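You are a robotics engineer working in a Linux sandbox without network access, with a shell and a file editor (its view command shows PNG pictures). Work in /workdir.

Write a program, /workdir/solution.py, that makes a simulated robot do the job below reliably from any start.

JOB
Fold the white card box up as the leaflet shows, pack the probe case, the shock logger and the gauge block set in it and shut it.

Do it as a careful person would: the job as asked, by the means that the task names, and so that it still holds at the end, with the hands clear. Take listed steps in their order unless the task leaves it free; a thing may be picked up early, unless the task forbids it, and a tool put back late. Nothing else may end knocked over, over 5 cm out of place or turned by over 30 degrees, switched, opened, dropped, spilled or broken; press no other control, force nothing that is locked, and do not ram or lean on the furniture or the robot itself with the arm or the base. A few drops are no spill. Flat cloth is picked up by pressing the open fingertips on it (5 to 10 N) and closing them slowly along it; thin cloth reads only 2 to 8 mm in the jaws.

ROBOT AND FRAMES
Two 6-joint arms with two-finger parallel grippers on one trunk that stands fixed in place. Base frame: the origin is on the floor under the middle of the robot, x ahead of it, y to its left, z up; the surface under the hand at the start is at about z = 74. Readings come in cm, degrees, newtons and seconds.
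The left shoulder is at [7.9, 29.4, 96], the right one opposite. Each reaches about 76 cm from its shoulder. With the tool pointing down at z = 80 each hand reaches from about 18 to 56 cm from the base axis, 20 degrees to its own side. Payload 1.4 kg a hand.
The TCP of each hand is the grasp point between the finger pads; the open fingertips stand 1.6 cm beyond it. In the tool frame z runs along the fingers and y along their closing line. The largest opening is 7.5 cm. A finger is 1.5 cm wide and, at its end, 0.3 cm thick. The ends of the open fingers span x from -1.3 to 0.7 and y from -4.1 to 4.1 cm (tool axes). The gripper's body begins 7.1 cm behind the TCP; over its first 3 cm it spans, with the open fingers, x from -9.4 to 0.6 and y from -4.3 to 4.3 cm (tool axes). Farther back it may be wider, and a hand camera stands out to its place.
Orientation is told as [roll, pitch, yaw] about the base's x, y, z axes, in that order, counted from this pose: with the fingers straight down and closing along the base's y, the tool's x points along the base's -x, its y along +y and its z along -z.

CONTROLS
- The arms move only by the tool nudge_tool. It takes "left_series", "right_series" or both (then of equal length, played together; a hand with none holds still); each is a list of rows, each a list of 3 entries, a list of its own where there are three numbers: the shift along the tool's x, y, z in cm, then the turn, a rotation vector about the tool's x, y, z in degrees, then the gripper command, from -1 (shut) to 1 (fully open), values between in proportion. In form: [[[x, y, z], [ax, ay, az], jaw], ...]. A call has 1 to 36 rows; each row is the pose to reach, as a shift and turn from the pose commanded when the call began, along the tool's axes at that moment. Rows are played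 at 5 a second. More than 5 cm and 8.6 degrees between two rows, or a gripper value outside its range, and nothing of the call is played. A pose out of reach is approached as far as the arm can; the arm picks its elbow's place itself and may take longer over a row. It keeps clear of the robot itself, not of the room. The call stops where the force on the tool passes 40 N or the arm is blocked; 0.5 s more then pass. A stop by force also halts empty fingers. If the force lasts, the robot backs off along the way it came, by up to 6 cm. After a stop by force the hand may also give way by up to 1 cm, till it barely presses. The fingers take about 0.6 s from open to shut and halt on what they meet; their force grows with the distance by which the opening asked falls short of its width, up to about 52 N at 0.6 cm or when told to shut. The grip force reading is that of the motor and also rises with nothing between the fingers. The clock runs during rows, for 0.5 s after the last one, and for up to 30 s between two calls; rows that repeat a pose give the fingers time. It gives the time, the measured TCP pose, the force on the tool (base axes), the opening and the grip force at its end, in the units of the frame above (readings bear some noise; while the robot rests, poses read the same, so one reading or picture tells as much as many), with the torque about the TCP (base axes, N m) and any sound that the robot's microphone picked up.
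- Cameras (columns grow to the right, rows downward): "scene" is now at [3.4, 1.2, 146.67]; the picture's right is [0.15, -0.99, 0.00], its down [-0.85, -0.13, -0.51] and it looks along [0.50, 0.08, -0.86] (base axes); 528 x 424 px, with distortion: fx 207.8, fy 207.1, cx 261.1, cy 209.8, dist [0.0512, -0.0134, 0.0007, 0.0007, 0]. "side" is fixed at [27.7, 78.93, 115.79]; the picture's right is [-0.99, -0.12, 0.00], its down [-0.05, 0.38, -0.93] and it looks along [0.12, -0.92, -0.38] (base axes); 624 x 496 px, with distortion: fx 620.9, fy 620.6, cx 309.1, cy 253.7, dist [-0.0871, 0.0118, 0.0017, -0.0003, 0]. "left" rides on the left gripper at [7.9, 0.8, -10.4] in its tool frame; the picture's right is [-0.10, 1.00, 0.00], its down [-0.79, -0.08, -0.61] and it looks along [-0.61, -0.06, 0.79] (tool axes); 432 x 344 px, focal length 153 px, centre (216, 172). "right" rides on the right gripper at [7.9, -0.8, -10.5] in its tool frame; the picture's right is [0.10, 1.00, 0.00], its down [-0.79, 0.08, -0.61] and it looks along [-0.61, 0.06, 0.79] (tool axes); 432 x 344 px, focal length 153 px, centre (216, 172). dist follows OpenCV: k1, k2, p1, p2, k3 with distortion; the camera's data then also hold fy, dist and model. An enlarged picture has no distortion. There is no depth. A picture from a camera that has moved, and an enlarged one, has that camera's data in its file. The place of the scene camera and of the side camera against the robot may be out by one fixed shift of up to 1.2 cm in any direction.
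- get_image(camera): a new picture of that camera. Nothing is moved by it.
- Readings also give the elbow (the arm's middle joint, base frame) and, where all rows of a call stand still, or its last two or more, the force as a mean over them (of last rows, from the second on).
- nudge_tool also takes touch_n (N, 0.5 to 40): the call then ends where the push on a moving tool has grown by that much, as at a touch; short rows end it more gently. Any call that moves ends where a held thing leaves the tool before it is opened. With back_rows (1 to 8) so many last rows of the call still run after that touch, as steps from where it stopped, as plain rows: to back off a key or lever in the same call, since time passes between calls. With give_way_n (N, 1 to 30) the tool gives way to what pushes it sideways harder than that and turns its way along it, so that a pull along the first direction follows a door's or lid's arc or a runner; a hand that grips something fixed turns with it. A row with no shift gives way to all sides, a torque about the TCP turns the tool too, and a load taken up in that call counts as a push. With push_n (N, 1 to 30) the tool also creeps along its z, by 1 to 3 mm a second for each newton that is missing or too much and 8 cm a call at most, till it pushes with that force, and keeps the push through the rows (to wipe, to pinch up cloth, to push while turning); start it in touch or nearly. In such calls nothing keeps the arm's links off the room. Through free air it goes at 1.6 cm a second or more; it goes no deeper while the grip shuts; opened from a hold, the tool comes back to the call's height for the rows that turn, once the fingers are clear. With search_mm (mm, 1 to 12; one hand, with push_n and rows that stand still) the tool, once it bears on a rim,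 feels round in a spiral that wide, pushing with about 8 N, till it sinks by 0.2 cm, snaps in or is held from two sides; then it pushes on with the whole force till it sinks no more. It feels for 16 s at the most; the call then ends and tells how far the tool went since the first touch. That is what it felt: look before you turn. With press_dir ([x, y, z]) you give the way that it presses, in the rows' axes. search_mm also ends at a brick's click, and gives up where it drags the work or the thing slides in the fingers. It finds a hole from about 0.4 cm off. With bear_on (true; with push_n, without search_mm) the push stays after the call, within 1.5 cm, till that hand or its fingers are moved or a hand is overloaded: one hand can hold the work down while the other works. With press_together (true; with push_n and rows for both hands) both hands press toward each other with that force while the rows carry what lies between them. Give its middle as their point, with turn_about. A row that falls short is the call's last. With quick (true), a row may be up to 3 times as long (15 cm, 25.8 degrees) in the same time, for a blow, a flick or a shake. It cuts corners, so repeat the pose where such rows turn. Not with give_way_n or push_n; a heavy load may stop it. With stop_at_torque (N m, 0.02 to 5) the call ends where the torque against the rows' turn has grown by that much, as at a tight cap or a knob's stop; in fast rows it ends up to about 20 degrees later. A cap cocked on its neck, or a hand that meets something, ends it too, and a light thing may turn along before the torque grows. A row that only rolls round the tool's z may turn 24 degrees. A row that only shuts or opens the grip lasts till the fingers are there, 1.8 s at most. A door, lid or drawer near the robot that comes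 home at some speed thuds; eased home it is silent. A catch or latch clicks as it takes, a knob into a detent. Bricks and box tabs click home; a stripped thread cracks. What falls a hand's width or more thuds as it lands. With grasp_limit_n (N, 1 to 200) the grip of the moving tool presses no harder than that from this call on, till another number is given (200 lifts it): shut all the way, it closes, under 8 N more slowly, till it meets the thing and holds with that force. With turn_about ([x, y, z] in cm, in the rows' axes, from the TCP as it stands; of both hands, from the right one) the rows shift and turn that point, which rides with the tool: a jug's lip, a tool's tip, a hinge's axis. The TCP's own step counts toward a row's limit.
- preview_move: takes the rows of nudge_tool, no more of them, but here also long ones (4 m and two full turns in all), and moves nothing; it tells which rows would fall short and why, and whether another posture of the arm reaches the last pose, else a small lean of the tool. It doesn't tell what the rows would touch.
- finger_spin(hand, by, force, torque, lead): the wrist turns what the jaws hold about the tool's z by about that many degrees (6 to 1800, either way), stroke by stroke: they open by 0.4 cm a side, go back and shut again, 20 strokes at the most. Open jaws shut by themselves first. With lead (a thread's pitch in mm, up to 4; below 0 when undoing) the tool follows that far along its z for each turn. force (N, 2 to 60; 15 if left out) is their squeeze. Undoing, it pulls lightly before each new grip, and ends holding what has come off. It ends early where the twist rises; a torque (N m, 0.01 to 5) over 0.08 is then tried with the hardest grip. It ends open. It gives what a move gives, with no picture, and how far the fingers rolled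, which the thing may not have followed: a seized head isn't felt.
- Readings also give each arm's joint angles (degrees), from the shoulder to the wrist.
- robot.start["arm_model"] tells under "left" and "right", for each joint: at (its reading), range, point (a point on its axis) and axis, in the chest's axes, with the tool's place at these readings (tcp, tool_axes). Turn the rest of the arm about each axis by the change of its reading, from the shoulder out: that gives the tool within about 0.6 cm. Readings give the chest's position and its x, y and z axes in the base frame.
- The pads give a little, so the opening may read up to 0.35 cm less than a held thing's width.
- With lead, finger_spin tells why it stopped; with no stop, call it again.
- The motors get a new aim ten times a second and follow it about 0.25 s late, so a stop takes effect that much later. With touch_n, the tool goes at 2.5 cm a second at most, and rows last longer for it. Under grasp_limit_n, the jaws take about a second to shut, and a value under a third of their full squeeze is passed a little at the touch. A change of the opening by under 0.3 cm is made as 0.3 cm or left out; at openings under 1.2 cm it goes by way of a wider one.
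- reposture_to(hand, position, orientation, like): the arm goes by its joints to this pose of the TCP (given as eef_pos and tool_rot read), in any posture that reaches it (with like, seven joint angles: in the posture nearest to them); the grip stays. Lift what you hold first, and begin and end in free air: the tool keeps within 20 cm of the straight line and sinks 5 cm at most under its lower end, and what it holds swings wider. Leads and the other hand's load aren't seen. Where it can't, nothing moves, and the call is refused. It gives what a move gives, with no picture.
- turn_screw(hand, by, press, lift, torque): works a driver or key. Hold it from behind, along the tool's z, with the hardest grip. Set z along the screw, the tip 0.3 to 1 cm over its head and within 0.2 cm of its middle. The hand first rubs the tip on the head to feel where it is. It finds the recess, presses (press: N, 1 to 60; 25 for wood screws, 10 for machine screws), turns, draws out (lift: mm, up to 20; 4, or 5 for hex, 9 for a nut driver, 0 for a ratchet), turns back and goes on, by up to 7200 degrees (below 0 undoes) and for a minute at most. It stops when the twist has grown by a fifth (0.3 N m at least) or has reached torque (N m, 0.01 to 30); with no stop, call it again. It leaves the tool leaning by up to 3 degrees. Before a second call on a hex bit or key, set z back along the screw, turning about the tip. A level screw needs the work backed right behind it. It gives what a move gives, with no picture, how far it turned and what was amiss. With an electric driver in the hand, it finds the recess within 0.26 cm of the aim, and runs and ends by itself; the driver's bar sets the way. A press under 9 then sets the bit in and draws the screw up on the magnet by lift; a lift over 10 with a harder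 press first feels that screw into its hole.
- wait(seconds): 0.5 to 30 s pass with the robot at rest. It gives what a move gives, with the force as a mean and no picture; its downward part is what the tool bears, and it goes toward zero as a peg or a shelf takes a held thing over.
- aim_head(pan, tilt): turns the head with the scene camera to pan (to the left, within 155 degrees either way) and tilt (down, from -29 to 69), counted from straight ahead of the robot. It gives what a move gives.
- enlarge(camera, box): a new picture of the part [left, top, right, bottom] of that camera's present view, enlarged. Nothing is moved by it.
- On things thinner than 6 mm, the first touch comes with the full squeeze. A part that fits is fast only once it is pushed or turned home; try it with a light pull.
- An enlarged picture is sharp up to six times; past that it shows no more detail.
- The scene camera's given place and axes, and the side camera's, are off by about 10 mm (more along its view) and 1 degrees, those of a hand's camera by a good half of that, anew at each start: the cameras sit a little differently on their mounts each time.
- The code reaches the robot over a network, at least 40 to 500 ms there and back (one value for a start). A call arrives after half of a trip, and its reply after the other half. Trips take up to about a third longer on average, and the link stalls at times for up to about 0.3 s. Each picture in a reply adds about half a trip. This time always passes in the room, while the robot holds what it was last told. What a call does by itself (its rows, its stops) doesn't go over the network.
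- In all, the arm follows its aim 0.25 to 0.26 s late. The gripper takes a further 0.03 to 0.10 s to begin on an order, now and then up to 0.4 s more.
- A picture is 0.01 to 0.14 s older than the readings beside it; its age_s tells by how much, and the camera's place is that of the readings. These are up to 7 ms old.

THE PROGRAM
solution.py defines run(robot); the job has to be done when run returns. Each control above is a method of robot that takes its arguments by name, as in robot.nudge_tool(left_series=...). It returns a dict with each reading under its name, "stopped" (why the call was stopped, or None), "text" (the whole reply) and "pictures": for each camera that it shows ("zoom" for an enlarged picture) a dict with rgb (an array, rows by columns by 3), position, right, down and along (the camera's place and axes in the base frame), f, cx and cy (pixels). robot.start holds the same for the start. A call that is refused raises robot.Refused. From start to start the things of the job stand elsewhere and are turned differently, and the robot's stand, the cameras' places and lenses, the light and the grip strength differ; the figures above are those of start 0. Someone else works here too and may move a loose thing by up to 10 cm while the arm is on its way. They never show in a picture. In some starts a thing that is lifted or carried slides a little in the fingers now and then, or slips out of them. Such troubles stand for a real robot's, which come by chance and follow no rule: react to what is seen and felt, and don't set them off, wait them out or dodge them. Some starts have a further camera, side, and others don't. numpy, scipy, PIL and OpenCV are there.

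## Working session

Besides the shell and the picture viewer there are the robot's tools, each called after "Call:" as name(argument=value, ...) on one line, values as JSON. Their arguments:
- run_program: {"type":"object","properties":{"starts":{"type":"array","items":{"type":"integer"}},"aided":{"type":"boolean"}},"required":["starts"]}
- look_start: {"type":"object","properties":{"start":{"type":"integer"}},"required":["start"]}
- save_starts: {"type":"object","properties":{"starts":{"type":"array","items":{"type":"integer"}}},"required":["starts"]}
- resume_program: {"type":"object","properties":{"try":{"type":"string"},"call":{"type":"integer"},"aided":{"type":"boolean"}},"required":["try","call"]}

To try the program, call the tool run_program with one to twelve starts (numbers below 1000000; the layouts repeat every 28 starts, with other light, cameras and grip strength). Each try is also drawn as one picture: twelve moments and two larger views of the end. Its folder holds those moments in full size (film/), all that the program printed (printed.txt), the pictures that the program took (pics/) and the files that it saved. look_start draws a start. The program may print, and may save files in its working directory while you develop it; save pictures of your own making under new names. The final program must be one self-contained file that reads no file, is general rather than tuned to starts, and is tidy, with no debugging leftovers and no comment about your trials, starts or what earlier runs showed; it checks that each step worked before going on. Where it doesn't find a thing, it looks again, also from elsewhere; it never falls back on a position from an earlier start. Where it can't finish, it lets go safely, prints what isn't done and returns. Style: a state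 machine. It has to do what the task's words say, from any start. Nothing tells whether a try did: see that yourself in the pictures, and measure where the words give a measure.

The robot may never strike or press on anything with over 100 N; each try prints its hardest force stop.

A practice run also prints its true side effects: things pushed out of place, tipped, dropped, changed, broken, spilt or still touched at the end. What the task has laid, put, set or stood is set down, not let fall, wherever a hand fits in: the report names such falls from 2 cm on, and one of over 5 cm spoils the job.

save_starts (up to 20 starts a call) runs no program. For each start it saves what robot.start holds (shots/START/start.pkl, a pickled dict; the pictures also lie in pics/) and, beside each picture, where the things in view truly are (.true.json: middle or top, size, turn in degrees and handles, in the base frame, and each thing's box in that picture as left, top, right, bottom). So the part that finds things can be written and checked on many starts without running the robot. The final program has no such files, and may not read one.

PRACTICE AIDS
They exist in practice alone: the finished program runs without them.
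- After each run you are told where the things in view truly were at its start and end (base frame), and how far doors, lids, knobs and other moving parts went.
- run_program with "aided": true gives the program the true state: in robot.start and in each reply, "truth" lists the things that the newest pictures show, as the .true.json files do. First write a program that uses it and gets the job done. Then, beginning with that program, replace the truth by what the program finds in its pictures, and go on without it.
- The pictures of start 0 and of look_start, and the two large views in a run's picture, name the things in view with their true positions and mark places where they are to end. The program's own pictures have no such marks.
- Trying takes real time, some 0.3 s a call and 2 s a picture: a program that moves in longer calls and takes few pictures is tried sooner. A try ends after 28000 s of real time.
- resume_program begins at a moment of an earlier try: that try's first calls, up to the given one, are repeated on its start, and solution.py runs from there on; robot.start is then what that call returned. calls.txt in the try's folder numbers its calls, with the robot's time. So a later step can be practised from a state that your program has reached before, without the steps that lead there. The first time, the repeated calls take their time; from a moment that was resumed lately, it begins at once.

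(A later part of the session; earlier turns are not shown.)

```bash
cd /workdir; cat src/e_fold.py src/f_lid.py src/g_place.py
```

```text
# ---------------------------------------------------------------- flaps that lie flat

class Straddle:
    """The right hand across a crease: one fingertip pins the card, the other works on the flap."""

    # Place along the crease, width of the flap, side of the camera, pitch, room inside the crease.
    FLAPS = {"side": (-2.5, 4.9, (-1, 0, 0), 0, 5.2), "wing": (-22, 4.07, (-1, 0, 0), 0, 5.2),
             "top": (1.5, 5.23, (0, 1, 0), 10, 3.8), "flap": (3, 4.05, (0, 1, 0), 0, 5.2)}
    PRESS = 18.0

    def __init__(self, rig, name):
        self.rig, self.name, self.arm = rig, name, rig.arms["right"]
        along, self.width, across, self.pitch, self.room = self.FLAPS[name.rstrip("+-")]
        self.out, self.across = vec(*PANELS[name][2], 0), vec(*across)
        self.origin = crease(name)[0] * (1, 1, 0) + along * np.abs(self.across)
        self.outer = np.sign(np.cross(-UP, self.across) @ self.out)

    def pose(self, inset, height, roll, opening):
        tip = self.origin - inset * self.out + (height + 0.2 * sind(max(roll, 0)) + 0.55 * sind(self.pitch)) * UP
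        down = sind(roll) * self.out - cosd(roll) * UP
        return aim(tip, cosd(self.pitch) * down - sind(self.pitch) * self.across, self.across,
                   vec(0, -self.outer * opening / 2, 1.6))

    def extremes(self):
        return [("right", self.pose(OPEN - self.width - 0.7, CARD, -2.3, OPEN), OPEN),
                ("right", self.pose(3.0, CARD, 34, 5.0), 5.0)]

    def pinned(self, inset, roll, opening, jaw, share=0.0):
        """A stop that presses the inner tip down; `share` of the load goes to the outer one."""
        point = vec(0, self.outer * opening * (share - 0.5), 1.6)
        return self.pose(inset, CARD, roll, opening), jaw, -self.PRESS * UP, point

    def inset(self):
        tip = vec(0, -self.outer * self.arm.opening / 2, 1.6)
        return (self.origin - apply(self.rig.local("right"), tip)) @ self.out

    def angle(self):
        """How steeply the flap stands, from its crease to its edge."""
        poses = panel_poses(self.rig.estimate.angles())
        last = "inner" if self.name == "top" else self.name
        edge = apply(inverse(poses[PANELS[self.name][0]]) @ poses[last],
                     self.origin + self.width * self.out + CARD / 2 * UP) - self.origin
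        return max(np.degrees(np.arctan2(edge[2] - CARD / 2, edge @ self.out)), 0.0)

    def hover(self, bounds=None):
        self.rig.travel("right", self.pose(min(6.0, self.room), 7.5, 0, OPEN), OPEN, 7.5)
        self.rig.look("right", bounds and {self.name: bounds})

    def stroke(self, least):
        """Straddle the flap, squeeze it down to the opening `least` and roll about the inner tip, once."""
        rig, angle = self.rig, self.angle()
        flat = angle < 4
        reach = self.width * cosd(angle)
        inset = min(4.4, self.room, OPEN - reach - (0.7 if flat else 1.1))
        start = -2.3 if angle < 20 else 0.0
        end, squeeze = (25.0, 18.0) if flat else (38.0, 11.0)
        above = self.pose(inset, 0.8 + self.width * sind(angle), start, OPEN)
        rig.move("right", [(raised(above, 2), OPEN), (above, OPEN)], 2.0)
        rig.trim("right")
        rig.look("right")
        down = self.pinned(inset, start, OPEN, OPEN, 0.25 * flat)
        rig.move("right", [(self.pose(inset, CARD, start, OPEN), OPEN), down], 0.8)
        inset = self.inset()
        span = inset + reach
        first = least and least + 0.7
        stops = [(down[0], first, *down[2:]), self.pinned(inset, start, first or span, first, 0.25 * flat)]
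        for roll in np.linspace(start, end, int((end - start) / 7.5) + 2)[1:]:
            jaw = np.interp(roll, (start, end), (first, least))
            stops.append(self.pinned(inset, roll, jaw or span - 1.5 * (roll / 38) ** 2, jaw))
        whole = rig.move("right", stops + stops[-1:], 3.0, grasp_limit_n=squeeze)
        if whole and not least and angle > 18 and self.arm.opening > 1:
            inset = self.inset()
            rig.move("right", [self.pinned(inset, end, opening, 0) for opening in (3.5, 2.5) + (1.5,) * 5],
                     3.0, grasp_limit_n=30)
        inset, opening = self.inset(), self.arm.opening
        rig.move("right", [(self.pose(inset, 0.6, end, opening), opening)] * 2
                 + [(self.pose(inset, 0.9, end, OPEN), OPEN)] * 3
                 + [(self.pose(inset + 1.5, 5.0, end * 0.7, OPEN), OPEN)], 3.0)
        rig.disturb(0.7, 2.0)

    def fold(self, goal, least=0.0):
        """Stroke after stroke, until the flap stays at an angle."""
        self.hover()
        for _ in range(10):
            if self.angle() >= goal:
                return
            first = self.angle()
            self.stroke(least)
            self.hover((max(0, first - 9), 111))
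        raise Trouble("the %s does not rise" % self.name)

    def overbend(self, crush, dwell):
        """Push a steep flap over and hold it hard there, so that it springs back to upright only."""
        rig, radius, first = self.rig, self.width - 1.0, self.angle()

        def pushing(angle, force=0.0, slant=0.0, off=0.0):
            roll = np.interp(angle, (80, 125), (0, 6))
            reach, height = (radius * vec(cosd(angle), sind(angle)) + (off + CARD / 2) * vec(sind(angle), -cosd(angle))
                             - OPEN * vec(cosd(roll), sind(roll)))
            return (self.pose(-reach, height + CARD / 2 - 0.2 * sind(roll), roll, OPEN), OPEN,
                    -force * (cosd(slant) * UP + sind(slant) * self.out), vec(0, self.outer * OPEN / 2, 1.6))

        start = pushing(first, off=1.2)[0]
        rig.travel("right", raised(start, 2), OPEN, 7.5)
        rig.look("right")
        rig.move("right", [(start, OPEN)] + [pushing(angle, 3 * (angle - first) / (135 - first), 180 - angle)
                                             for angle in np.linspace(first, 135, 6)], 0.7)
        for stop in crush:
            rig.move("right", [pushing(*stop)] * 2, 0.6)
        DBG("crushed")
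        rig.wait(dwell)
        rig.move("right", [pushing(angle) for angle in (135, 120, 100, 80)] + [(raised(pushing(70)[0], 4), OPEN)], 1.0)
        rig.disturb(0.3, 1.0)
        for ear in riders(self.name)[1:]:
            rig.estimate.expect(ear, -18, 8)
        self.hover((57, 114))


# ---------------------------------------------------------------- holding the work

def on_card(x, azimuth, lean):
    return leaning(vec(x, 0, CARD), azimuth, lean, azimuth)


def hold(rig, hand, pose, force):
    """Press both fingertips on the card."""
    rig.travel(hand, raised(pose, 7), 6.0)
    rig.look(hand)
    rig.travel(hand, raised(pose, 1.5), 6.0, 0)
    rig.look(hand)
    rig.move(hand, [(pose, 6.0), (pose, 6.0, -force * UP)], 0.8)
    if apply(rig.local(hand), TIP)[2] > 1.6:
        raise Trouble("the %s hand did not get down on the card" % hand)


def across_front(spot, lean, pitch, point=TIP, along=2.5):
    """Tool pose that closes across the front wall, with `point` at a spot (x, z) of its section."""
    turn = rot((0, 1, 0), lean) @ rot((-1, 0, 0), pitch)
    return aim(vec(spot[0], along, spot[1]), turn @ -UP, turn @ vec(0, 1, 0), point)


def on_front(height):
    return across_front((7.8, height), 0, 25, along=0)


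def grip_front(rig):
    """Take the finished front wall between the left fingers."""
    rig.travel("left", on_front(7), 4.5)
    rig.look("left")
    rig.move("left", [(on_front(2), 4.5)] * 2 + [(on_front(2), 0)] * 3 + [(on_front(2), 0, -6 * UP)], 1.5)
    rig.disturb(0.4, 2)
    if not 0.5 < rig.arms["left"].opening < 1.4:
        raise Trouble("the front wall is not in the grip")


# ---------------------------------------------------------------- ears

# For each ear: its angle, the camera's azimuth and the tool's lean (slopes in x and y).
EAR_ATTITUDES = {
    "front ear+": ((0, -2, 0.58, 0.22), (35, -35, 0.6, 0.0), (85, 5, 0.95, 0.05), (115, 20, 0.8, 0.0),
                   (155, 25, 0.45, -0.15)),
    "front ear-": ((0, 8, 0.85, 0.0), (40, 45, 0.8, 0.35), (90, 0, 0.95, 0.1), (115, -20, 0.85, 0.2),
                   (155, -25, 0.55, 0.35)),
    "back ear+": ((0, 15, -0.05, 0.25), (45, 45, -0.2, 0.2), (90, 88, -0.3, 0.0), (120, 80, -0.3, -0.12),
                  (155, 70, -0.25, -0.15)),
    "back ear-": ((0, 170, -0.3, -0.2), (45, 135, -0.4, 0.05), (90, 90, -0.3, 0.2), (120, 60, -0.2, 0.25),
                  (155, 30, -0.1, 0.28)),
}


def blade_contact(turn, direction, dip):
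    """The point of the shut fingers, from their tip, that leads in a direction, up to a height above it."""
    t = np.linspace(0, 4, 17)
    edges = [np.c_[x, s * y, -t] for x, y in ((0.6 + 0 * t, 0.27 + 0.155 * t), (-0.55 - 0.93 * t, 0.3 + 0 * t))
             for s in (1, -1)]
    points = np.vstack(edges) @ turn.T
    points = points[points[:, 2] <= dip]
    lead = points @ direction
    weights = np.exp((lead - lead.max()) / 0.15)
    middle = weights @ points / weights.sum()
    return middle + direction * (lead.max() - middle @ direction)


def at_ear(rig, name, angle, clearance=0.0):
    """Pose of the shut fingers low against the outer face of an ear that stands at an angle."""
    end, side = np.sign(PANELS[name][1][0]), 1 if name.endswith("+") else -1
    ear = panel_poses({**rig.estimate.angles(), name: angle})[name]
    rows = np.array(EAR_ATTITUDES[name], float)
    camera, *lean = (np.interp(angle, rows[:, 0], column) for column in rows.T[1:])
    attitude = aim(np.zeros(3), -vec(*lean, 1), heading(camera))
    spot = apply(ear, vec(end * (EAR_X + 4.5), side * (FLOOR_Y + 1.15), -clearance))
    return rigid(None, spot - blade_contact(attitude[:3, :3], ear[:3, 2], 1.2) * (1, 1, 0)) @ attitude


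def fold_ear(rig, hand, name, final):
    """Sweep an ear of a standing side inward, and let it set well past square."""
    def pose(angle, clearance=0.0):
        return at_ear(rig, name, angle, clearance)

    rig.travel(hand, raised(pose(rig.angle(name), 1.2), 6), 0, 8)
    rig.look(hand)
    first = rig.angle(name)
    sweep = [(pose(angle), 0) for angle in np.arange(final, first, -12)[::-1]]
    rig.move(hand, [(raised(pose(first, 1.2), 4), 0), (pose(first, 1.2), 0)] + sweep + [(pose(final, -0.4), 0)], 1.2)
    DBG(name)
    rig.wait(12)
    rig.move(hand, [(pose(angle), 0) for angle in (125, 105, 90, 78)] + [(raised(pose(75), 7), 0)], 1.5)
    rig.disturb(0.3, 1)
    rig.look(hand, {name: (-15, 111)})


# ---------------------------------------------------------------- the front wall

# Angles of the front wall, its top and the inner wall, and the push on that.
LIFT = ((25, 8, 45, 2), (45, 10, 48, 2), (65, 12, 50, 2), (85, 14, 52, 2.5), (94, 20, 58, 3.5), (94, 28, 64, 4))
# The same angles, the tool's lean, the play behind the front wall, the push and the backing force.
ROLL = ((75, 35, 12, 45, 1, 0, 0), (90, 42, 14, 45, 1, 2, 0), (91, 58, 26, 45, 0.6, 3, 0), (91, 68, 32, 42, 0.2, 4, 1),
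        (90, 75, 40, 36, 0, 4, 2), (90, 80, 50, 30, 0, 4, 4), (90, 83, 62, 22, 0, 4, 5), (90, 85, 75, 12, 0, 4, 6))


def on_inner(rig, front, top, inner, radius, off=0.0):
    """Place (x, z) on the inner wall's outer face, and the way that a push there goes."""
    pose = panel_poses({**rig.estimate.angles(), "front": front, "top": top, "inner": inner})["inner"]
    return apply(pose, vec(INNER_X + radius, 0, -off))[[0, 2]], pose[:3, 2]


def watch_front(rig, unknown=None):
    rig.travel("left", across_front((14, 11), 20, 20), OPEN, 0)
    rig.look("left", unknown)


def lift_front(rig):
    """Push the front wall up by its raised inner wall, and bend that level."""
    def stop(spot, push=np.zeros(3)):
        return across_front(spot, 45, 20), 0, push

    rig.travel("left", stop((20.5, 8))[0], 0)
    rig.look("left")
    rig.move("left", [stop((20, 3.5))])
    rig.trim("left")
    rig.move("left", [stop((19, 1.3)), stop((16.8, 1.3), vec(-1, 0, 0.7)), stop((15.4, 2.6), vec(-1.5, 0, 1))], 0.8)
    for *angles, force in LIFT:
        spot, way = on_inner(rig, *angles, 3.2, 0.25)
        rig.move("left", [stop(spot, force * way)], 0.8)
    DBG("lifted")
    rig.wait(2)
    rig.move("left", [stop((6.5, 8)), stop((10, 8.5)), stop((14, 9))], 1.5)
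    rig.estimate.expect("top", 34, 6)
    rig.disturb(0.2, 0.7)
    watch_front(rig, {"front": (0, 81)})


def roll_front(rig):
    """Roll the inner wall over the ears with one fingertip, backed by the other, and squeeze the two flat."""
    def rolling(front, top, inner, lean, off, press, backing):
        spot, way = on_inner(rig, front, top, inner, 3.0)
        outward = vec(sind(front), -cosd(front))
        depth = (vec(FLOOR_X, CARD / 2) - spot) @ outward + CARD / 2 + off
        opening = max(depth / (vec(cosd(lean), -sind(lean)) @ outward), 0.8)
        tip = vec(0, -opening / 2, 1.6)
        return across_front(spot, lean, 20, tip), opening, press * way - vec(backing, 0, 0), tip

    spot = on_inner(rig, *(rig.angle(name) for name in ("front", "top", "inner")), 2.6)[0]
    start = across_front(spot, 45, 20, vec(0, -2, 1.6))
    rig.travel("left", rigid(None, (3, 0, 2)) @ start, 4.0, 0)
    rig.move("left", [(rigid(None, (2, 0, 0)) @ start, 4.0), (start, 4.0)], 0.8)
    for step in ROLL:
        rig.move("left", [rolling(*step)] * 2, 0.6)
        DBG("roll %d" % (step[1] + step[2]))
    low, backing = across_front((7.9, 1.6), 0, 20), vec(-3, 0, 0)
    rig.move("left", [(across_front((7.4, 2.9), 4, 20), 2.6, backing)] * 2 + [(low, 2.6, backing)] * 3
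             + [(low, 1.3, backing)] * 4 + [(low, 0, backing)] * 5, 0.8)
    DBG("squeezed")
    return rig.arms["left"].opening < 1.3


def lock_front(rig):
    """Rock the wall in a light grip so that the tabs find their slots, then press them home. Gives the clicks."""
    def holding(lean):
        return across_front((7.8, 1.2), lean, 20)

    clicks = rig.clicks
    rig.travel("left", raised(holding(0), 5.5), 4, 8)
    rig.look("left")
    rig.move("left", [(holding(0), 4)] * 2, 1.5)
    rig.move("left", [(holding(0), 0)] * 8, grasp_limit_n=10)
    rig.move("left", [(holding(lean), 0) for lean in (4, -4, -8, 0) for _ in range(6)])
    DBG("rocked")
    rig.let_go("left", 4.0)
    rig.disturb(0.3, 1)
    top = leaning(vec(7.6, 0, 5.4), 0, 5, 0)
    rig.travel("left", raised(top, 2), 3.0, 8)
    rig.look("left")
    rig.move("left", [(top, 3.0, -force * UP) for force in (0, 4, 8, 12, 16, 20) for _ in range(3)], 0.6)
    DBG("pressed")
    rig.let_go("left")
    return rig.clicks - clicks


# ---------------------------------------------------------------- the lid

def on_lid(rig, back, lid, radius, off=0.3):
    """A spot on the middle line of the lid's outer face, and the way that a push there goes."""
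    pose = panel_poses({**rig.estimate.angles(), "back": back, "lid": lid})["lid"]
    return apply(pose, vec(LID_X - radius, 0, -off)), pose[:3, 2]


def at_flap(rig, back, lid, clear=0.0):
    flap = panel_poses({**rig.estimate.angles(), "back": back, "lid": lid})["flap"]
    return aim(apply(flap, vec(FLAP_X - 1.8 - clear, 3.0, CARD / 2)), flap[:3, 0], vec(0, 1, 0))


def lift_lid(rig):
    """Take the standing flap and lift the lid by it, far enough to get a finger under it afterwards."""
    rig.travel("right", at_flap(rig, 0, 0, 5), 4)
    rig.look("right")
    rig.move("right", [(at_flap(rig, 0, 0), 4)] * 2 + [(at_flap(rig, 0, 0), 0)] * 3, 1.5, grasp_limit_n=20)
    rig.move("right", [(at_flap(rig, *angles), 0, UP) for angles in ((8, 5), (18, 6), (28, 6), (38, 6))], 1.5)
    DBG("lid lifted")
    rig.wait(2)
    rig.move("right", [(at_flap(rig, 28, 4), 0), (at_flap(rig, 18, 0), 0)], 1.5)
    rig.move("right", [(at_flap(rig, 18, 0), 4)] * 3 + [(at_flap(rig, 18, 0, 6), 4)], 2.0, grasp_limit_n=200)
    rig.disturb(0.2, 0.7)
    rig.look("right", {"back": (0, 45)})


def behind(spot, lean):
    return leaning(spot + vec(0, 3, 0), 147, lean, 57)


def get_behind_lid(rig):
    """Bring the shut right fingers down beyond the lid's end, to where they can get under it."""
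    spot = on_lid(rig, rig.angle("back"), rig.angle("lid"), 13)[0]
    low = vec(spot[0], 0, max(1.5, spot[2] - 3))
    rig.travel("right", behind(vec(low[0] - 5, 0, spot[2] + 9), 20), 0, spot[2] + 9)
    rig.move("right", [(behind(low + vec(-7, 0, 4.5), 55), 0)])
    rig.trim("right")
    rig.move("right", [(behind(low + vec(-5, 0, 1), 55), 0), (behind(low, 55), 0)], 1.5)


def raise_back(rig):
    """Push the lid up from behind until the back wall stands against its ears."""
    get_behind_lid(rig)
    path = [(back, 6) for back in np.linspace(rig.angle("back") + 10, 92, 6)] + [(92, 18)]
    rig.move("right", [(behind(spot, 55), 0, way) for spot, way in (on_lid(rig, *angles, 13) for angles in path)], 1.5)
    DBG("back up")
    rig.wait(8)
    rig.move("right", [(behind(on_lid(rig, back, 0, 13)[0], 55), 0) for back in (80, 65, 50, 38, 28)], 2.0)


def shoehorn(lean, depth):
    """Stop at which the fingers straddle the front wall, the inner one lying on its top as a ramp."""
    opening = (1.1 + sind(lean)) / cosd(lean) + 0.3
    tip = vec(7.2, 5.25) - depth * vec(sind(lean), cosd(lean))
    return across_front(tip, lean, 20, vec(0, -opening / 2, 1.6), 0.5), opening


def shut_lid(rig):
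    """Push the lid over with the right hand while a left finger leads its flap inside the front wall."""
    def push(*path, step=0.7):
        stops = []
        for back, lid, force in path:
            spot, way = on_lid(rig, back, lid, 11)
            stops.append((behind(spot - vec(0, 1.5, 0), np.interp(lid, (0, 90), (55, 35))), 0, force * way))
        rig.move("right", stops, step)

    rig.travel("left", raised(shoehorn(45, 1.0)[0], 3), 4.0)
    rig.look("left")
    rig.move("left", [(shoehorn(45, 1.0)[0], 4.0)] + [shoehorn(45, 1.0)] * 2, 1.0)
    push((55, 0, 1), (70, 4, 1), (90, 10, 1), (90, 30, 1), (90, 45, 1), (90, 55, 1), (90, 63, 1), step=1.5)
    DBG("ajar")
    rig.move("left", [shoehorn(lean, 1.0) for lean in (35, 25)], 1.0)
    push((90, 68, 2), (90, 73, 3), (90, 78, 3), (90, 81, 3))
    DBG("flap in")
    rig.move("left", [(shoehorn(lean, depth)[0], 3.0) for lean, depth in ((25, 1), (35, 0.3), (40, -1), (45, -6))], 0.7)
    push((90, 86, 3), (90, 90, 3), (90, 90, 4))
    DBG("lid down")
    rig.wait(2)
    rig.let_go("right", height=10)


# ---------------------------------------------------------------- the goods

GRASP_HEIGHT = 0.75  # of the fingertips over the bottom of the goods


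def over_goods(place, lean, tilt):
    """Pose that grasps goods at a place (x, y, azimuth), leaning along them and tilted across them."""
    turn = rot(heading(place[2]), tilt) @ rot(heading(place[2] + 90), lean)
    return aim(vec(place[0], place[1], TABLE + 0.4 + GRASP_HEIGHT), turn @ -UP, turn @ heading(place[2]))


def choose_grasp(rig, place, opening):
    """The most upright grasp (base frame) that the left arm can take clear of its stand, and its lean."""
    options = [(abs(tilt) + 0.3 * abs(lean - 30) + 4 * (sind(place[2] + flip) < -0.3), flip, lean, tilt)
               for flip in (0, 180) for lean in (30, 38, 22) for tilt in range(-30, 31, 5)]
    for _, flip, lean, tilt in sorted(options):
        pose = over_goods((place[0], place[1], place[2] + flip), lean, tilt)
        points = np.vstack([hand_points(raised(pose, lift), opening) for lift in (0, 6)])
        if (stand_clearance(points).min() > 0 and rig.plan.clearance("tall", points).min() > 0
                and rig.reaches("left", [pose, raised(pose, 7)])):
            return pose, lean
    raise Trouble("the goods lie out of reach")


def spot_goods(rig, name):
    view = rig.picture("left")
    return sight_goods(view, view.camera, name)


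def pick(rig, name, place):
    """Take one of the goods, which lay at about this place. Gives the lean of the hand along it."""
    width = GOODS[name][1]
    opening = min(width + 2.6, OPEN)
    for height in (7, 3, 3, 3):
        pose, lean = choose_grasp(rig, place, opening)
        rig.travel("left", raised(inverse(rig.box()) @ pose, height), opening, 8)
        seen = spot_goods(rig, name)
        if seen is None:
            raise Trouble("the %s is not where it was" % name)
        moved, place = np.linalg.norm(seen[:2] - place[:2]), seen
        if height < 7 and moved < 1:
            break
    pose, lean = choose_grasp(rig, place, opening)
    pose = inverse(rig.box()) @ pose
    rig.move("left", [(raised(pose, 2.5), opening)] + [(pose, opening)] * 2 + [(pose, 0)] * 3, 1.5, grasp_limit_n=40)
    if abs(rig.arms["left"].opening - width) > 0.7:
        raise Trouble("the %s is not in the grip" % name)
    return lean


def put(rig, name, lean, place):
    """Carry what the left hand holds to a place (x, y) on the box's floor and set it down."""
    width, arm = GOODS[name][1], rig.arms["left"]
    pose = leaning(vec(place[0], place[1], CARD + GRASP_HEIGHT), 0, lean, 0)
    rows = rig.journey("left", rig.box() @ raised(pose, 6), 0, 7.5)
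    if not rig.play({"left": rows}, carrying=True) or arm.opening < width - 0.7:
        raise Trouble("the %s slipped from the grip" % name)
    rig.trim("left")
    rig.glance("left")
    rig.move("left", [(raised(pose, 5), 0), (pose, 0), (pose, 0, -2 * UP)], 1.0, carrying=True)
    DBG("put")
    rig.let_go("left", max(arm.opening, width) + 0.6)
    rig.disturb(0.4, 1.5)


# ---------------------------------------------------------------- where the blank has to lie

HOLD_SIDES = on_card(16, 20, 25)
HOLD_FRONT = on_card(-5.5, 180, 37)
HOLD_LID = on_card(2, 0, 33)
BEST_PLACE = planar(40, -11.5, TABLE, 90)


def hand_points(pose, opening):
    return apply(pose, np.vstack(hand_hulls(opening) + WRIST_HULLS))


def stand_clearance(points):
    """How far points (base frame) are from the room that the robot keeps round its own stand."""
    return np.maximum(points[..., 0] - 20, points[..., 2] - 92)


def demands(rig, step):
    """The far-flung (hand, pose, opening) of a step, and how much the left and the right arm's posture matter."""
    if step in ("side+", "side-"):
        return Straddle(rig, step).extremes() + [("left", HOLD_SIDES, 6)], (0.3, 0.5)
    if step in EAR_ATTITUDES:
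        hand = "left" if step.startswith("front") else "right"
        poses = [(hand, at_ear(rig, step, angle, 1), 0) for angle in (-10, 40, 90, 150)]
        if hand == "left":
            return poses + [("right", HOLD_FRONT, 6)], (0.7, 0.2)
        return poses + [("left", on_front(2), 1)], (0.4, 0.5)
    if step == "top":
        return Straddle(rig, step).extremes(), (0.2, 0.4)
    if step == "front":
        spots = (((19, 1.3), 45), ((4.5, 5), 45), ((7.8, 1.2), -8))
        return [("left", across_front(spot, lean, 20), 4) for spot, lean in spots] + [("right", HOLD_FRONT, 6)], (1.2, 0.2)
    if step in ("wing+", "wing-", "flap"):
        return Straddle(rig, step).extremes() + [("left", HOLD_LID, 6)], (0.4, 0.6)
    poses = [("right", behind(vec(*spot), lean), 0) for *spot, lean in ((-33, 0, 2.5, 55), (-6, 0, 18, 55), (2, 0, 6, 35))]
    poses += [("left", leaning(vec(0, y, 7), 0, 30, 0), 5) for y in (-5, 5)]
    return poses + [("left", HOLD_LID, 6), ("left", shoehorn(25, 1)[0], 2)], (0.7, 0.5)


def card_points(angles):
    names, points, _ = edge_samples(1.5)
    poses = panel_poses(angles)
    return np.array([apply(poses[name], point) for name, point in zip(names, points)])


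def crowding(rig, places, card, hands, margin):
    """For each place (x, y, yaw): by how much the card and the hands would come too near to anything."""
    def placed(points):
        c, s = cosd(places[:, 2:]), sind(places[:, 2:])
        x, y, z = points.T
        return np.stack(np.broadcast_arrays(places[:, :1] + c * x - s * y, places[:, 1:2] + s * x + c * y, z + TABLE), -1)

    plan, both = rig.plan, np.vstack([card, hands])
    floor = np.c_[rectangle(-FLOOR_X, FLOOR_X, -FLOOR_Y, FLOOR_Y), np.zeros(4)]
    rooms = [plan.clearance("tray", placed(both[both[:, 2] < 1.6])) - 0.3,
             plan.clearance("tall", placed(both)) - 0.5 + 0.45 * both[:, 2],
             plan.clearance("edge", placed(floor)) - 0.5,
             placed(card)[..., 0] - 12]
    if len(hands):
        rooms.append(stand_clearance(placed(hands)))
    return sum(np.maximum(margin - room.min(axis=1), 0) for room in rooms)


def standing_sides(rig):
    return [s for s, name in ((1, "side+"), (-1, "side-")) if rig.angle(name) > 70]


def choose_place(rig, step):
    """A better place (x, y, yaw) for the blank during a step, or None if it lies well enough; and its cost."""
    poses, weights = demands(rig, step)
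    card = card_points(rig.estimate.angles())
    hands = np.vstack([hand_points(pose, opening) for _, pose, opening in poses])
    here = rig.estimate.mean[Estimate.BOX]
    yaws, care = (np.arange(66, 109., 3), 1.0) if standing_sides(rig) else (here[2:], 0.5)

    def costs(places, margin):
        total = 5 * crowding(rig, places, card, hands, margin)
        for hand, weight in zip(HANDS, weights):
            base = rig.arms[hand].chain.points[0]
            x, y = (base[:2] - places[:, :2]).T
            c, s = cosd(places[:, 2]), sind(places[:, 2])
            best = apply(inverse(BEST_PLACE), base)
            total += care * weight * np.hypot(c * x + s * y - best[0], c * y - s * x - best[1])
        return total

    def reachable(x, y, yaw):
        return all(rig.reaches(hand, [planar(x, y, TABLE, yaw) @ pose], 2) for hand, pose, _ in poses)

    grid = np.stack(np.meshgrid(np.arange(30, 48.), np.arange(-26, -5.), yaws), -1).reshape(-1, 3)
    goal = next((place for place in grid[np.argsort(costs(grid, 0.8))[:150]] if reachable(*place)), None)
    now, then = costs(np.array([here, here if goal is None else goal]), 0.0)
    now += 0 if reachable(*here) else 100
    DBG("place %s: %s %.1f -> %s %.1f" % (step, here.round(1), now, goal, then), False)
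    return (None, now) if goal is None or now < then + 3 else (goal, then + 3)


def detour(rig, start, goal):
    """Places along a way from one place to another that keeps clear of the tray and the leaflet."""
    card, shares = card_points(rig.estimate.angles()), np.linspace(0, 1, 9)[1:, None]
    ways = [start + shares * (goal - start) + np.sin(np.pi * shares) * vec(x, y, 0)
            for x in range(-6, 7, 2) for y in range(-6, 7, 2)]
    return min(ways, key=lambda way: crowding(rig, way, card, np.zeros((0, 3)), 0.5).sum()
               + 0.15 * np.linalg.norm(way[3, :2] - (start + goal)[:2] / 2))


def handle(rig, places):
    """A pose for the right hand, on a standing side or else on the flat card, that it can keep through some places."""
    poses = [leaning(vec(0, s * FLOOR_Y, 2.2), 180, lean, 180) for s in standing_sides(rig) for lean in (0, 15, 30)]
    poses = poses or [on_card(x, rig.bearing("right", vec(x, 0, 0))[0] + turn, lean)
                      for x in (-1, -21) for turn in (0, 40, -40, 80, -80) for lean in (15, 33)]

    def lack(pose):
        taken = [place @ raised(pose, lift) for place in places for lift in (6, 0)]
        points = np.vstack([hand_points(each, 4.5) for each in taken])
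        room = min(stand_clearance(points).min(), (rig.plan.clearance("tall", points) + 0.45 * (points[:, 2] - TABLE)).min())
        return max(-room, 0) + 100 * (not rig.reaches("right", taken, 1))

    return min(poses, key=lack)


def slide(rig, goal):
    """Slide the blank to a place (x, y, yaw): held by a side, or under the fingertips while it is flat."""
    start, back = rig.estimate.mean[Estimate.BOX].copy(), inverse(rig.box())
    way = [planar(x, y, TABLE, yaw) for x, y, yaw in (start, *detour(rig, start, goal))]
    pose = handle(rig, way[::4])
    opening, press, lift = (0, 0, 0.3) if standing_sides(rig) else (4.5, 10, 0)
    rig.travel("right", raised(pose, 6), 4.5)
    rig.look("right")
    rig.move("right", [(raised(pose, 1), 4.5), (pose, 4.5)] + [(pose, opening, -press * UP)] * 4, 1.2)
    held = rig.local("right")
    poses = [back @ place @ raised(pose, lift) for place in way]
    rig.move("right", [(b, opening, press * (0.6 * unit((b - a)[:3, 3] + 1e-3) - UP)) for a, b in zip(poses, poses[1:])], 1.0)
    moved = rig.tool("right") @ inverse(held)
    rig.let_go("right", 4.5, 6)
    rig.estimate.mean[Estimate.BOX] = moved[0, 3], moved[1, 3], azimuth_of(moved[:3, 0])
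    rig.disturb(0.5 + 0.05 * np.linalg.norm((goal - start)[:2]), 2 + 0.1 * abs(goal[2] - start[2]))
    rig.look("right")
```

```bash
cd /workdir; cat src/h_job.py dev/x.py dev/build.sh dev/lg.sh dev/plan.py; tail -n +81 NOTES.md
```

```text
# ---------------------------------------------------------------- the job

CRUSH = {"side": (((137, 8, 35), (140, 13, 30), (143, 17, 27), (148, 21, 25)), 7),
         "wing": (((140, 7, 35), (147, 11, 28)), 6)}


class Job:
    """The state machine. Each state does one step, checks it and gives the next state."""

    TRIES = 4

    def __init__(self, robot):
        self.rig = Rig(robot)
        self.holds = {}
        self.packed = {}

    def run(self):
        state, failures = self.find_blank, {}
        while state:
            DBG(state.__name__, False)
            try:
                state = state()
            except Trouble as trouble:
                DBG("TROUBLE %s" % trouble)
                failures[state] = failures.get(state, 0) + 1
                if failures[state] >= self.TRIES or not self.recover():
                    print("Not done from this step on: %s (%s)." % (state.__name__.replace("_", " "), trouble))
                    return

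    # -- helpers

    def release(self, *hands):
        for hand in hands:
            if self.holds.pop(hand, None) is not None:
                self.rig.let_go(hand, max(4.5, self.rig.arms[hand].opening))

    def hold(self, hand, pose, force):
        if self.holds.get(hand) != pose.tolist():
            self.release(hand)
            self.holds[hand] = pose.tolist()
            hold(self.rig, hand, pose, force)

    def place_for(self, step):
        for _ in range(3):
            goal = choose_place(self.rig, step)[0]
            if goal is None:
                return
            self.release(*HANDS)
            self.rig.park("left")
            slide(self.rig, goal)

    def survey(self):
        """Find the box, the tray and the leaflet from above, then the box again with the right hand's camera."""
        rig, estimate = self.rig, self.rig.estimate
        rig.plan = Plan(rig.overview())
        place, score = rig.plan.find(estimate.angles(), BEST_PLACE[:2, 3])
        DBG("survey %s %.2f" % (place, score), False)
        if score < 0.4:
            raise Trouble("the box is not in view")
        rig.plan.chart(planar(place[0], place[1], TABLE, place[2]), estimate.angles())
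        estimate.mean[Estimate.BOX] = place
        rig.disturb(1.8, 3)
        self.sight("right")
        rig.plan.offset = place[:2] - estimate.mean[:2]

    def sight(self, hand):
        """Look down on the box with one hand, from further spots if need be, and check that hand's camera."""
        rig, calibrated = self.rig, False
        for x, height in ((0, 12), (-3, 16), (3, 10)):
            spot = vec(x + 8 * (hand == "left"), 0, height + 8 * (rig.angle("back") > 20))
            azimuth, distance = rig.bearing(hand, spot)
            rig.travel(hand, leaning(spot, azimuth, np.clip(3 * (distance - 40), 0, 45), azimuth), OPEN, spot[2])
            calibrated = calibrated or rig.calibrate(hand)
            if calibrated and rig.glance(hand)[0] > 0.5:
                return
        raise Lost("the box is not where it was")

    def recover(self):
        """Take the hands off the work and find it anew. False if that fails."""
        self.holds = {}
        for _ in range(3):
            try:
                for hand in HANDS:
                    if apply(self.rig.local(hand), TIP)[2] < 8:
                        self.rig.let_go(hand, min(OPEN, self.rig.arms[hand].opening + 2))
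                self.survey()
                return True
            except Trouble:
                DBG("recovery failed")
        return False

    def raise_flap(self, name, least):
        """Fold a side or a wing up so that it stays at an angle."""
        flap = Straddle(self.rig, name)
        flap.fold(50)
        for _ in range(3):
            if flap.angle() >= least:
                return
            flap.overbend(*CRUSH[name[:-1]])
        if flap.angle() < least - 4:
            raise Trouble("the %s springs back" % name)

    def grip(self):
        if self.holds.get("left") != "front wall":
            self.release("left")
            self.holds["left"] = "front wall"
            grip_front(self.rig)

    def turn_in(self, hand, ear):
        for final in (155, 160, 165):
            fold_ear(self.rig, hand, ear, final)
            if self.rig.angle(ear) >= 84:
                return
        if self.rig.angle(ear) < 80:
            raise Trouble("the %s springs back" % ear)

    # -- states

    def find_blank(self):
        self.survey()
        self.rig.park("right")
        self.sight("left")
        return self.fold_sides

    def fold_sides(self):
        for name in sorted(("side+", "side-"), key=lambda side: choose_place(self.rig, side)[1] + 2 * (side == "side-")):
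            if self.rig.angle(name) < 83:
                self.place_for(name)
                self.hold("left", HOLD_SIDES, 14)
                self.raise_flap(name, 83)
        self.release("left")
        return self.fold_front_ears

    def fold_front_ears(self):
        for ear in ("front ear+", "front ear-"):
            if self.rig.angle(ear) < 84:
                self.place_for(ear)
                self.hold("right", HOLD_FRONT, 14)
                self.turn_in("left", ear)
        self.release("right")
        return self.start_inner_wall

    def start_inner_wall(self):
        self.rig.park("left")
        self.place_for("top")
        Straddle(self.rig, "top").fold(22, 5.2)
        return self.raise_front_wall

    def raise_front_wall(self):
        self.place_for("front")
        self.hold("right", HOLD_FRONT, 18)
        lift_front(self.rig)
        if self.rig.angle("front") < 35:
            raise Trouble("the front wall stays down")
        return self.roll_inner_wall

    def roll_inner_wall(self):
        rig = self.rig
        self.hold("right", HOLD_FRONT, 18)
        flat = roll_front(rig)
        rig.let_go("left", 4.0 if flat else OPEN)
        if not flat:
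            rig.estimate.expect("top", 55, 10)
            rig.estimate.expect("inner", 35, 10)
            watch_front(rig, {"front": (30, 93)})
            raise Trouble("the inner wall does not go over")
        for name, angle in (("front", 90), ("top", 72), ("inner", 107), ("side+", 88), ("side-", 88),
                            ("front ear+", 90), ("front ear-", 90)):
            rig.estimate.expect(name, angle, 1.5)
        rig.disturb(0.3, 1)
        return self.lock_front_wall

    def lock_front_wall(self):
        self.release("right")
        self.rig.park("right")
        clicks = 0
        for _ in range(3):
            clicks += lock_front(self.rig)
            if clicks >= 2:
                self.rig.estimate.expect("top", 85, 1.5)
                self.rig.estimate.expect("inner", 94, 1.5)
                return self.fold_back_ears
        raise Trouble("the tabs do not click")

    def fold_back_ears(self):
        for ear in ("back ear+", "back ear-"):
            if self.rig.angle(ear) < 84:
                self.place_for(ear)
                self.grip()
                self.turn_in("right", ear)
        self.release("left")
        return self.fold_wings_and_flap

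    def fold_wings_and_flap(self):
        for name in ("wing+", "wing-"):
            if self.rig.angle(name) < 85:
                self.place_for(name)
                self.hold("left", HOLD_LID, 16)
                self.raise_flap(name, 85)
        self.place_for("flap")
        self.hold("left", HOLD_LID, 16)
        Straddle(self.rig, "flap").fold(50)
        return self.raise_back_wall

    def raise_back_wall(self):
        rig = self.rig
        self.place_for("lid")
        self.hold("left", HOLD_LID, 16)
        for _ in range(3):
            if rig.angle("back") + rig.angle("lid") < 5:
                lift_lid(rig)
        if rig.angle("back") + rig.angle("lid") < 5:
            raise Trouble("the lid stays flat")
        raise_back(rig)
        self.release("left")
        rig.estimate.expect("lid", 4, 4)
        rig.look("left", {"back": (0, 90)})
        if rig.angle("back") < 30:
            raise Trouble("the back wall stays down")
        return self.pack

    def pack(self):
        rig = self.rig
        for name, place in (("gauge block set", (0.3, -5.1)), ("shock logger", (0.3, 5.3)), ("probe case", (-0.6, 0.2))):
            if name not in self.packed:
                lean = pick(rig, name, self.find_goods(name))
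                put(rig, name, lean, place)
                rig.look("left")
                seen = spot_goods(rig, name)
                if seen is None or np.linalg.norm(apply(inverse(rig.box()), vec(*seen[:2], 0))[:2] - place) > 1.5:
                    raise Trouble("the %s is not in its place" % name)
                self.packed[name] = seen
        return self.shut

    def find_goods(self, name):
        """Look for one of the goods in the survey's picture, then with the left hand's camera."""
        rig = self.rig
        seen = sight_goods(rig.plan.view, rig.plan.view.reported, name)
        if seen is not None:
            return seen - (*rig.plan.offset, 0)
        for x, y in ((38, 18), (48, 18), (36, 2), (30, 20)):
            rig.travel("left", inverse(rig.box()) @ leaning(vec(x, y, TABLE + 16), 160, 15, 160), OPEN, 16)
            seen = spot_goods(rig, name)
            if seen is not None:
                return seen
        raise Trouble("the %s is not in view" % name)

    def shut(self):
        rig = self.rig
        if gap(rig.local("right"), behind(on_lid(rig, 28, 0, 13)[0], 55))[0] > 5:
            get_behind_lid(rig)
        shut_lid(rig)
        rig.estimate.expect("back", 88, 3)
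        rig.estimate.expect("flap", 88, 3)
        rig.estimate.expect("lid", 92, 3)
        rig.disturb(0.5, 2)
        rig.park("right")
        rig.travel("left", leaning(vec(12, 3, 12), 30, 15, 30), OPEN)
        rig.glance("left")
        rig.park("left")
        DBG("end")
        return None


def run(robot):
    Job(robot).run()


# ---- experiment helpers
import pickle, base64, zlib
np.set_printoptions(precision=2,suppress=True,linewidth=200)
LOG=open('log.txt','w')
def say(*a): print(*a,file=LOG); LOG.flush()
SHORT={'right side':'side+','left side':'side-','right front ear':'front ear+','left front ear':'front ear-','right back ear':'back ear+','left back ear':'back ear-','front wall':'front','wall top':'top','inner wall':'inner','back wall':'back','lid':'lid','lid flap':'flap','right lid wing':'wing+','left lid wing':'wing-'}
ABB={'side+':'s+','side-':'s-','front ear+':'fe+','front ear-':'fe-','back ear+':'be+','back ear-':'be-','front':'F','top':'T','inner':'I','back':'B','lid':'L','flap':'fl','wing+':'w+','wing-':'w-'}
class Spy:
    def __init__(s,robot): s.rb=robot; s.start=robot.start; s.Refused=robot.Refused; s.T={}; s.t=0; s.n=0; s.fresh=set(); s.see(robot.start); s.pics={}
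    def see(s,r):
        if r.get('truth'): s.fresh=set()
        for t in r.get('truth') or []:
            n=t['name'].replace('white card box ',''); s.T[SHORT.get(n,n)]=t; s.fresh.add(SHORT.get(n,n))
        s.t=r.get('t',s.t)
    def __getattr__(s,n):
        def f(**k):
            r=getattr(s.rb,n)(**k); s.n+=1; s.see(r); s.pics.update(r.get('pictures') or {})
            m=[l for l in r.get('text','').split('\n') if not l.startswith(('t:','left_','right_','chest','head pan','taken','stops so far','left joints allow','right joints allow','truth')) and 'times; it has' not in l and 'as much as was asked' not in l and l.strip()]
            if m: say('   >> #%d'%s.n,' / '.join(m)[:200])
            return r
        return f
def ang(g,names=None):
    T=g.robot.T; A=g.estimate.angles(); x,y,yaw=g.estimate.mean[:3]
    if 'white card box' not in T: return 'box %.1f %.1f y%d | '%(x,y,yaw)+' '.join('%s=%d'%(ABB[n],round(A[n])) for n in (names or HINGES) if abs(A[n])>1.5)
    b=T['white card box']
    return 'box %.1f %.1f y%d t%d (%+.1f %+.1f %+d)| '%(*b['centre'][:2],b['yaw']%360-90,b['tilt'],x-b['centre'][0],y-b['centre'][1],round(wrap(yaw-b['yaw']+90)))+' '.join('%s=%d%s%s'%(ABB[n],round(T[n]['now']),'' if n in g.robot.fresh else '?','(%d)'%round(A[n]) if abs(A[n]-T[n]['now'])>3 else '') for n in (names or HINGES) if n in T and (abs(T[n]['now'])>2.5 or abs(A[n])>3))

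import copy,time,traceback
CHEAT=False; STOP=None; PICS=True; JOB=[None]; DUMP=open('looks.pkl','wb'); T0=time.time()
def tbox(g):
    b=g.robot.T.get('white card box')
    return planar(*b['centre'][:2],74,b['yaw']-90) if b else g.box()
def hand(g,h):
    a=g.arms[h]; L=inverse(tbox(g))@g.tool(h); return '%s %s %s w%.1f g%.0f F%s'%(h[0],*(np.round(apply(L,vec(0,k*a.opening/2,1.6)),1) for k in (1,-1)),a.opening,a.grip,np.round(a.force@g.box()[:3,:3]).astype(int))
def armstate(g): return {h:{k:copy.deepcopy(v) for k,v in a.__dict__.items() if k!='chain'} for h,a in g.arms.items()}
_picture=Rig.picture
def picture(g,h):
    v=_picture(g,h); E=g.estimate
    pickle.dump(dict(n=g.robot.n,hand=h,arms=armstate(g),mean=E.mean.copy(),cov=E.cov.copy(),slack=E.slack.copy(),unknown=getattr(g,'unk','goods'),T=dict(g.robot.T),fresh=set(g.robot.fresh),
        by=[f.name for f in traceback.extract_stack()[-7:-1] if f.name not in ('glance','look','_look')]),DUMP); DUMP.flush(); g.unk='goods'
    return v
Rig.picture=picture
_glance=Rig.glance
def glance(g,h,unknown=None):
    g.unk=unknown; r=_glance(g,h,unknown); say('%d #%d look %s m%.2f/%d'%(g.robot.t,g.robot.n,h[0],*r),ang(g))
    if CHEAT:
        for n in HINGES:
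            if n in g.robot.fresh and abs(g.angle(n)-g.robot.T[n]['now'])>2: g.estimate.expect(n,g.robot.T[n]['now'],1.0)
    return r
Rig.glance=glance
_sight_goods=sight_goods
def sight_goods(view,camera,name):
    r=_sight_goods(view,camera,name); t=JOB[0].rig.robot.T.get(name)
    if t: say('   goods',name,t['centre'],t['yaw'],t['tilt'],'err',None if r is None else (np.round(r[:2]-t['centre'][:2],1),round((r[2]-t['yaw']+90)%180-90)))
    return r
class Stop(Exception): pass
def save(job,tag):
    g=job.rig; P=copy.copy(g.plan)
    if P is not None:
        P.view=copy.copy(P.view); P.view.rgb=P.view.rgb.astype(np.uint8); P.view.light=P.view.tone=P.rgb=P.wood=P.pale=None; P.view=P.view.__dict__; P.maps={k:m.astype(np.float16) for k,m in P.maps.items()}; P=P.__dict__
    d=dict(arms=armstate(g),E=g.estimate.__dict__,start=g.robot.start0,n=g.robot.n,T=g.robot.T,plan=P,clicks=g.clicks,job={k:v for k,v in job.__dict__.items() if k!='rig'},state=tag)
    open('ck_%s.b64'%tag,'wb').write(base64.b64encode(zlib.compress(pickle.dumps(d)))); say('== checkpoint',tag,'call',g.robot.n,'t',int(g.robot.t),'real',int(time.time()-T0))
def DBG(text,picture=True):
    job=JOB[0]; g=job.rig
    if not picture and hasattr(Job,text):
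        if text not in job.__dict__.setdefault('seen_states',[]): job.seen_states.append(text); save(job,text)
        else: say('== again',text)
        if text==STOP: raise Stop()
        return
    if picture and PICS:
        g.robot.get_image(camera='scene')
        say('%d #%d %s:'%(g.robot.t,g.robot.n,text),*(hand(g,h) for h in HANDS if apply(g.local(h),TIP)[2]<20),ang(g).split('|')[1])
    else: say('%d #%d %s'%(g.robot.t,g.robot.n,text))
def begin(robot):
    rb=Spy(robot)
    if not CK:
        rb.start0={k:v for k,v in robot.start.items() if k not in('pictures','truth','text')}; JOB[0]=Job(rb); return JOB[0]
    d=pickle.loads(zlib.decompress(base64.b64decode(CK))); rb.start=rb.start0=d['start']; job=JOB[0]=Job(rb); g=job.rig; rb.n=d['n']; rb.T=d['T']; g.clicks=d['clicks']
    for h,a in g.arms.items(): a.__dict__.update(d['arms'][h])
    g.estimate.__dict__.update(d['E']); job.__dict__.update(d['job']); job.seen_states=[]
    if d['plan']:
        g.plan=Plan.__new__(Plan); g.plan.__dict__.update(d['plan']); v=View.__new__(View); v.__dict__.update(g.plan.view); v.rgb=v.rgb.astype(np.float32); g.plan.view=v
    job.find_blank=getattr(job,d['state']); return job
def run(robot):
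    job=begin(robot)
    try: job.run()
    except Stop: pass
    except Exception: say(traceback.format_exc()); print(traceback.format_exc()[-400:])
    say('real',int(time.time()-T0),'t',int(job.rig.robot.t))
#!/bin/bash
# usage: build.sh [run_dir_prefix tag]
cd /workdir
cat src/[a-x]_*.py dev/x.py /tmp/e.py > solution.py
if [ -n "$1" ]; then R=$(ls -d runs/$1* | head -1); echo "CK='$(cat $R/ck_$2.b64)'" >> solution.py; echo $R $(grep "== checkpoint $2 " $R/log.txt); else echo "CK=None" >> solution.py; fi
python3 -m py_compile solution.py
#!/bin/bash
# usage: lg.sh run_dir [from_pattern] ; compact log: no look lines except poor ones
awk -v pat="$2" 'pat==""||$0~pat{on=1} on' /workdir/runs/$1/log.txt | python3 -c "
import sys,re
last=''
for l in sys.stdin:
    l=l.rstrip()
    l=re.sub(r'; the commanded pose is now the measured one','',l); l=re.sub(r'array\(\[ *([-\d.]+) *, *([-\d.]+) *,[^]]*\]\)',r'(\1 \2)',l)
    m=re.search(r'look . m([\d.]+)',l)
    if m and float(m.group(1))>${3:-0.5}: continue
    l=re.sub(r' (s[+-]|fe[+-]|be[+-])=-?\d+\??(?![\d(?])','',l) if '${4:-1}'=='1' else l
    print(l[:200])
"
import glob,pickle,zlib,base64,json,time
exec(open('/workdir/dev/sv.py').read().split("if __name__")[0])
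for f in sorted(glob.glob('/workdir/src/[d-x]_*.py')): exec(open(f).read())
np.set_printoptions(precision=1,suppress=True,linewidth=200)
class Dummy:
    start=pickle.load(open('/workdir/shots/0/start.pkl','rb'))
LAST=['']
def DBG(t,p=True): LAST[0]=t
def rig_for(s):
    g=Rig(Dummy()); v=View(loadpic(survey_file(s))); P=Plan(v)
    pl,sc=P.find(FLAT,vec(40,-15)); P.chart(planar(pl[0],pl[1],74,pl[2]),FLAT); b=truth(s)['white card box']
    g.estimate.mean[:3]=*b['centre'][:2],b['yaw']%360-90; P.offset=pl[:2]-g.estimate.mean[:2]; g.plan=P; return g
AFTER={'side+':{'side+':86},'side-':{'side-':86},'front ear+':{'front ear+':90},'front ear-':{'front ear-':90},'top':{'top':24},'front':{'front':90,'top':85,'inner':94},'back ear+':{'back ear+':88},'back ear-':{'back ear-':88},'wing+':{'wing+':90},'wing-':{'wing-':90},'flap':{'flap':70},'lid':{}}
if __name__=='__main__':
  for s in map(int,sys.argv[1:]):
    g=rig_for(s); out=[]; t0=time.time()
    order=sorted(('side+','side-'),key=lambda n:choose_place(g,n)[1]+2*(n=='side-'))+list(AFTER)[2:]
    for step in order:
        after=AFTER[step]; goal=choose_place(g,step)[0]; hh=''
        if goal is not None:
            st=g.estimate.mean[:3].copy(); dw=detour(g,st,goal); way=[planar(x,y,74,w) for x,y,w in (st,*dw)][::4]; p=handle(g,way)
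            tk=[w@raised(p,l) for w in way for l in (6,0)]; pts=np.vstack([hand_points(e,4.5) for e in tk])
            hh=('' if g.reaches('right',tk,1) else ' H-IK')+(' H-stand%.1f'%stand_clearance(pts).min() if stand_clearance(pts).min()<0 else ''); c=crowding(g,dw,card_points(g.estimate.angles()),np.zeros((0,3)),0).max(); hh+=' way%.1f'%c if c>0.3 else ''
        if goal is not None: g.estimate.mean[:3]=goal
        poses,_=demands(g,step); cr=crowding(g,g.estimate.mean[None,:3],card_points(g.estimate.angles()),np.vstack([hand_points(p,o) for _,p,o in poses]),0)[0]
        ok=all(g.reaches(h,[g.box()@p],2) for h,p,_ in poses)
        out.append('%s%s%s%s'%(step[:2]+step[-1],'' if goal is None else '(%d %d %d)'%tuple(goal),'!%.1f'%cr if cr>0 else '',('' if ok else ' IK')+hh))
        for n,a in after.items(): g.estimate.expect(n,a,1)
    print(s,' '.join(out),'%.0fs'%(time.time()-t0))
```

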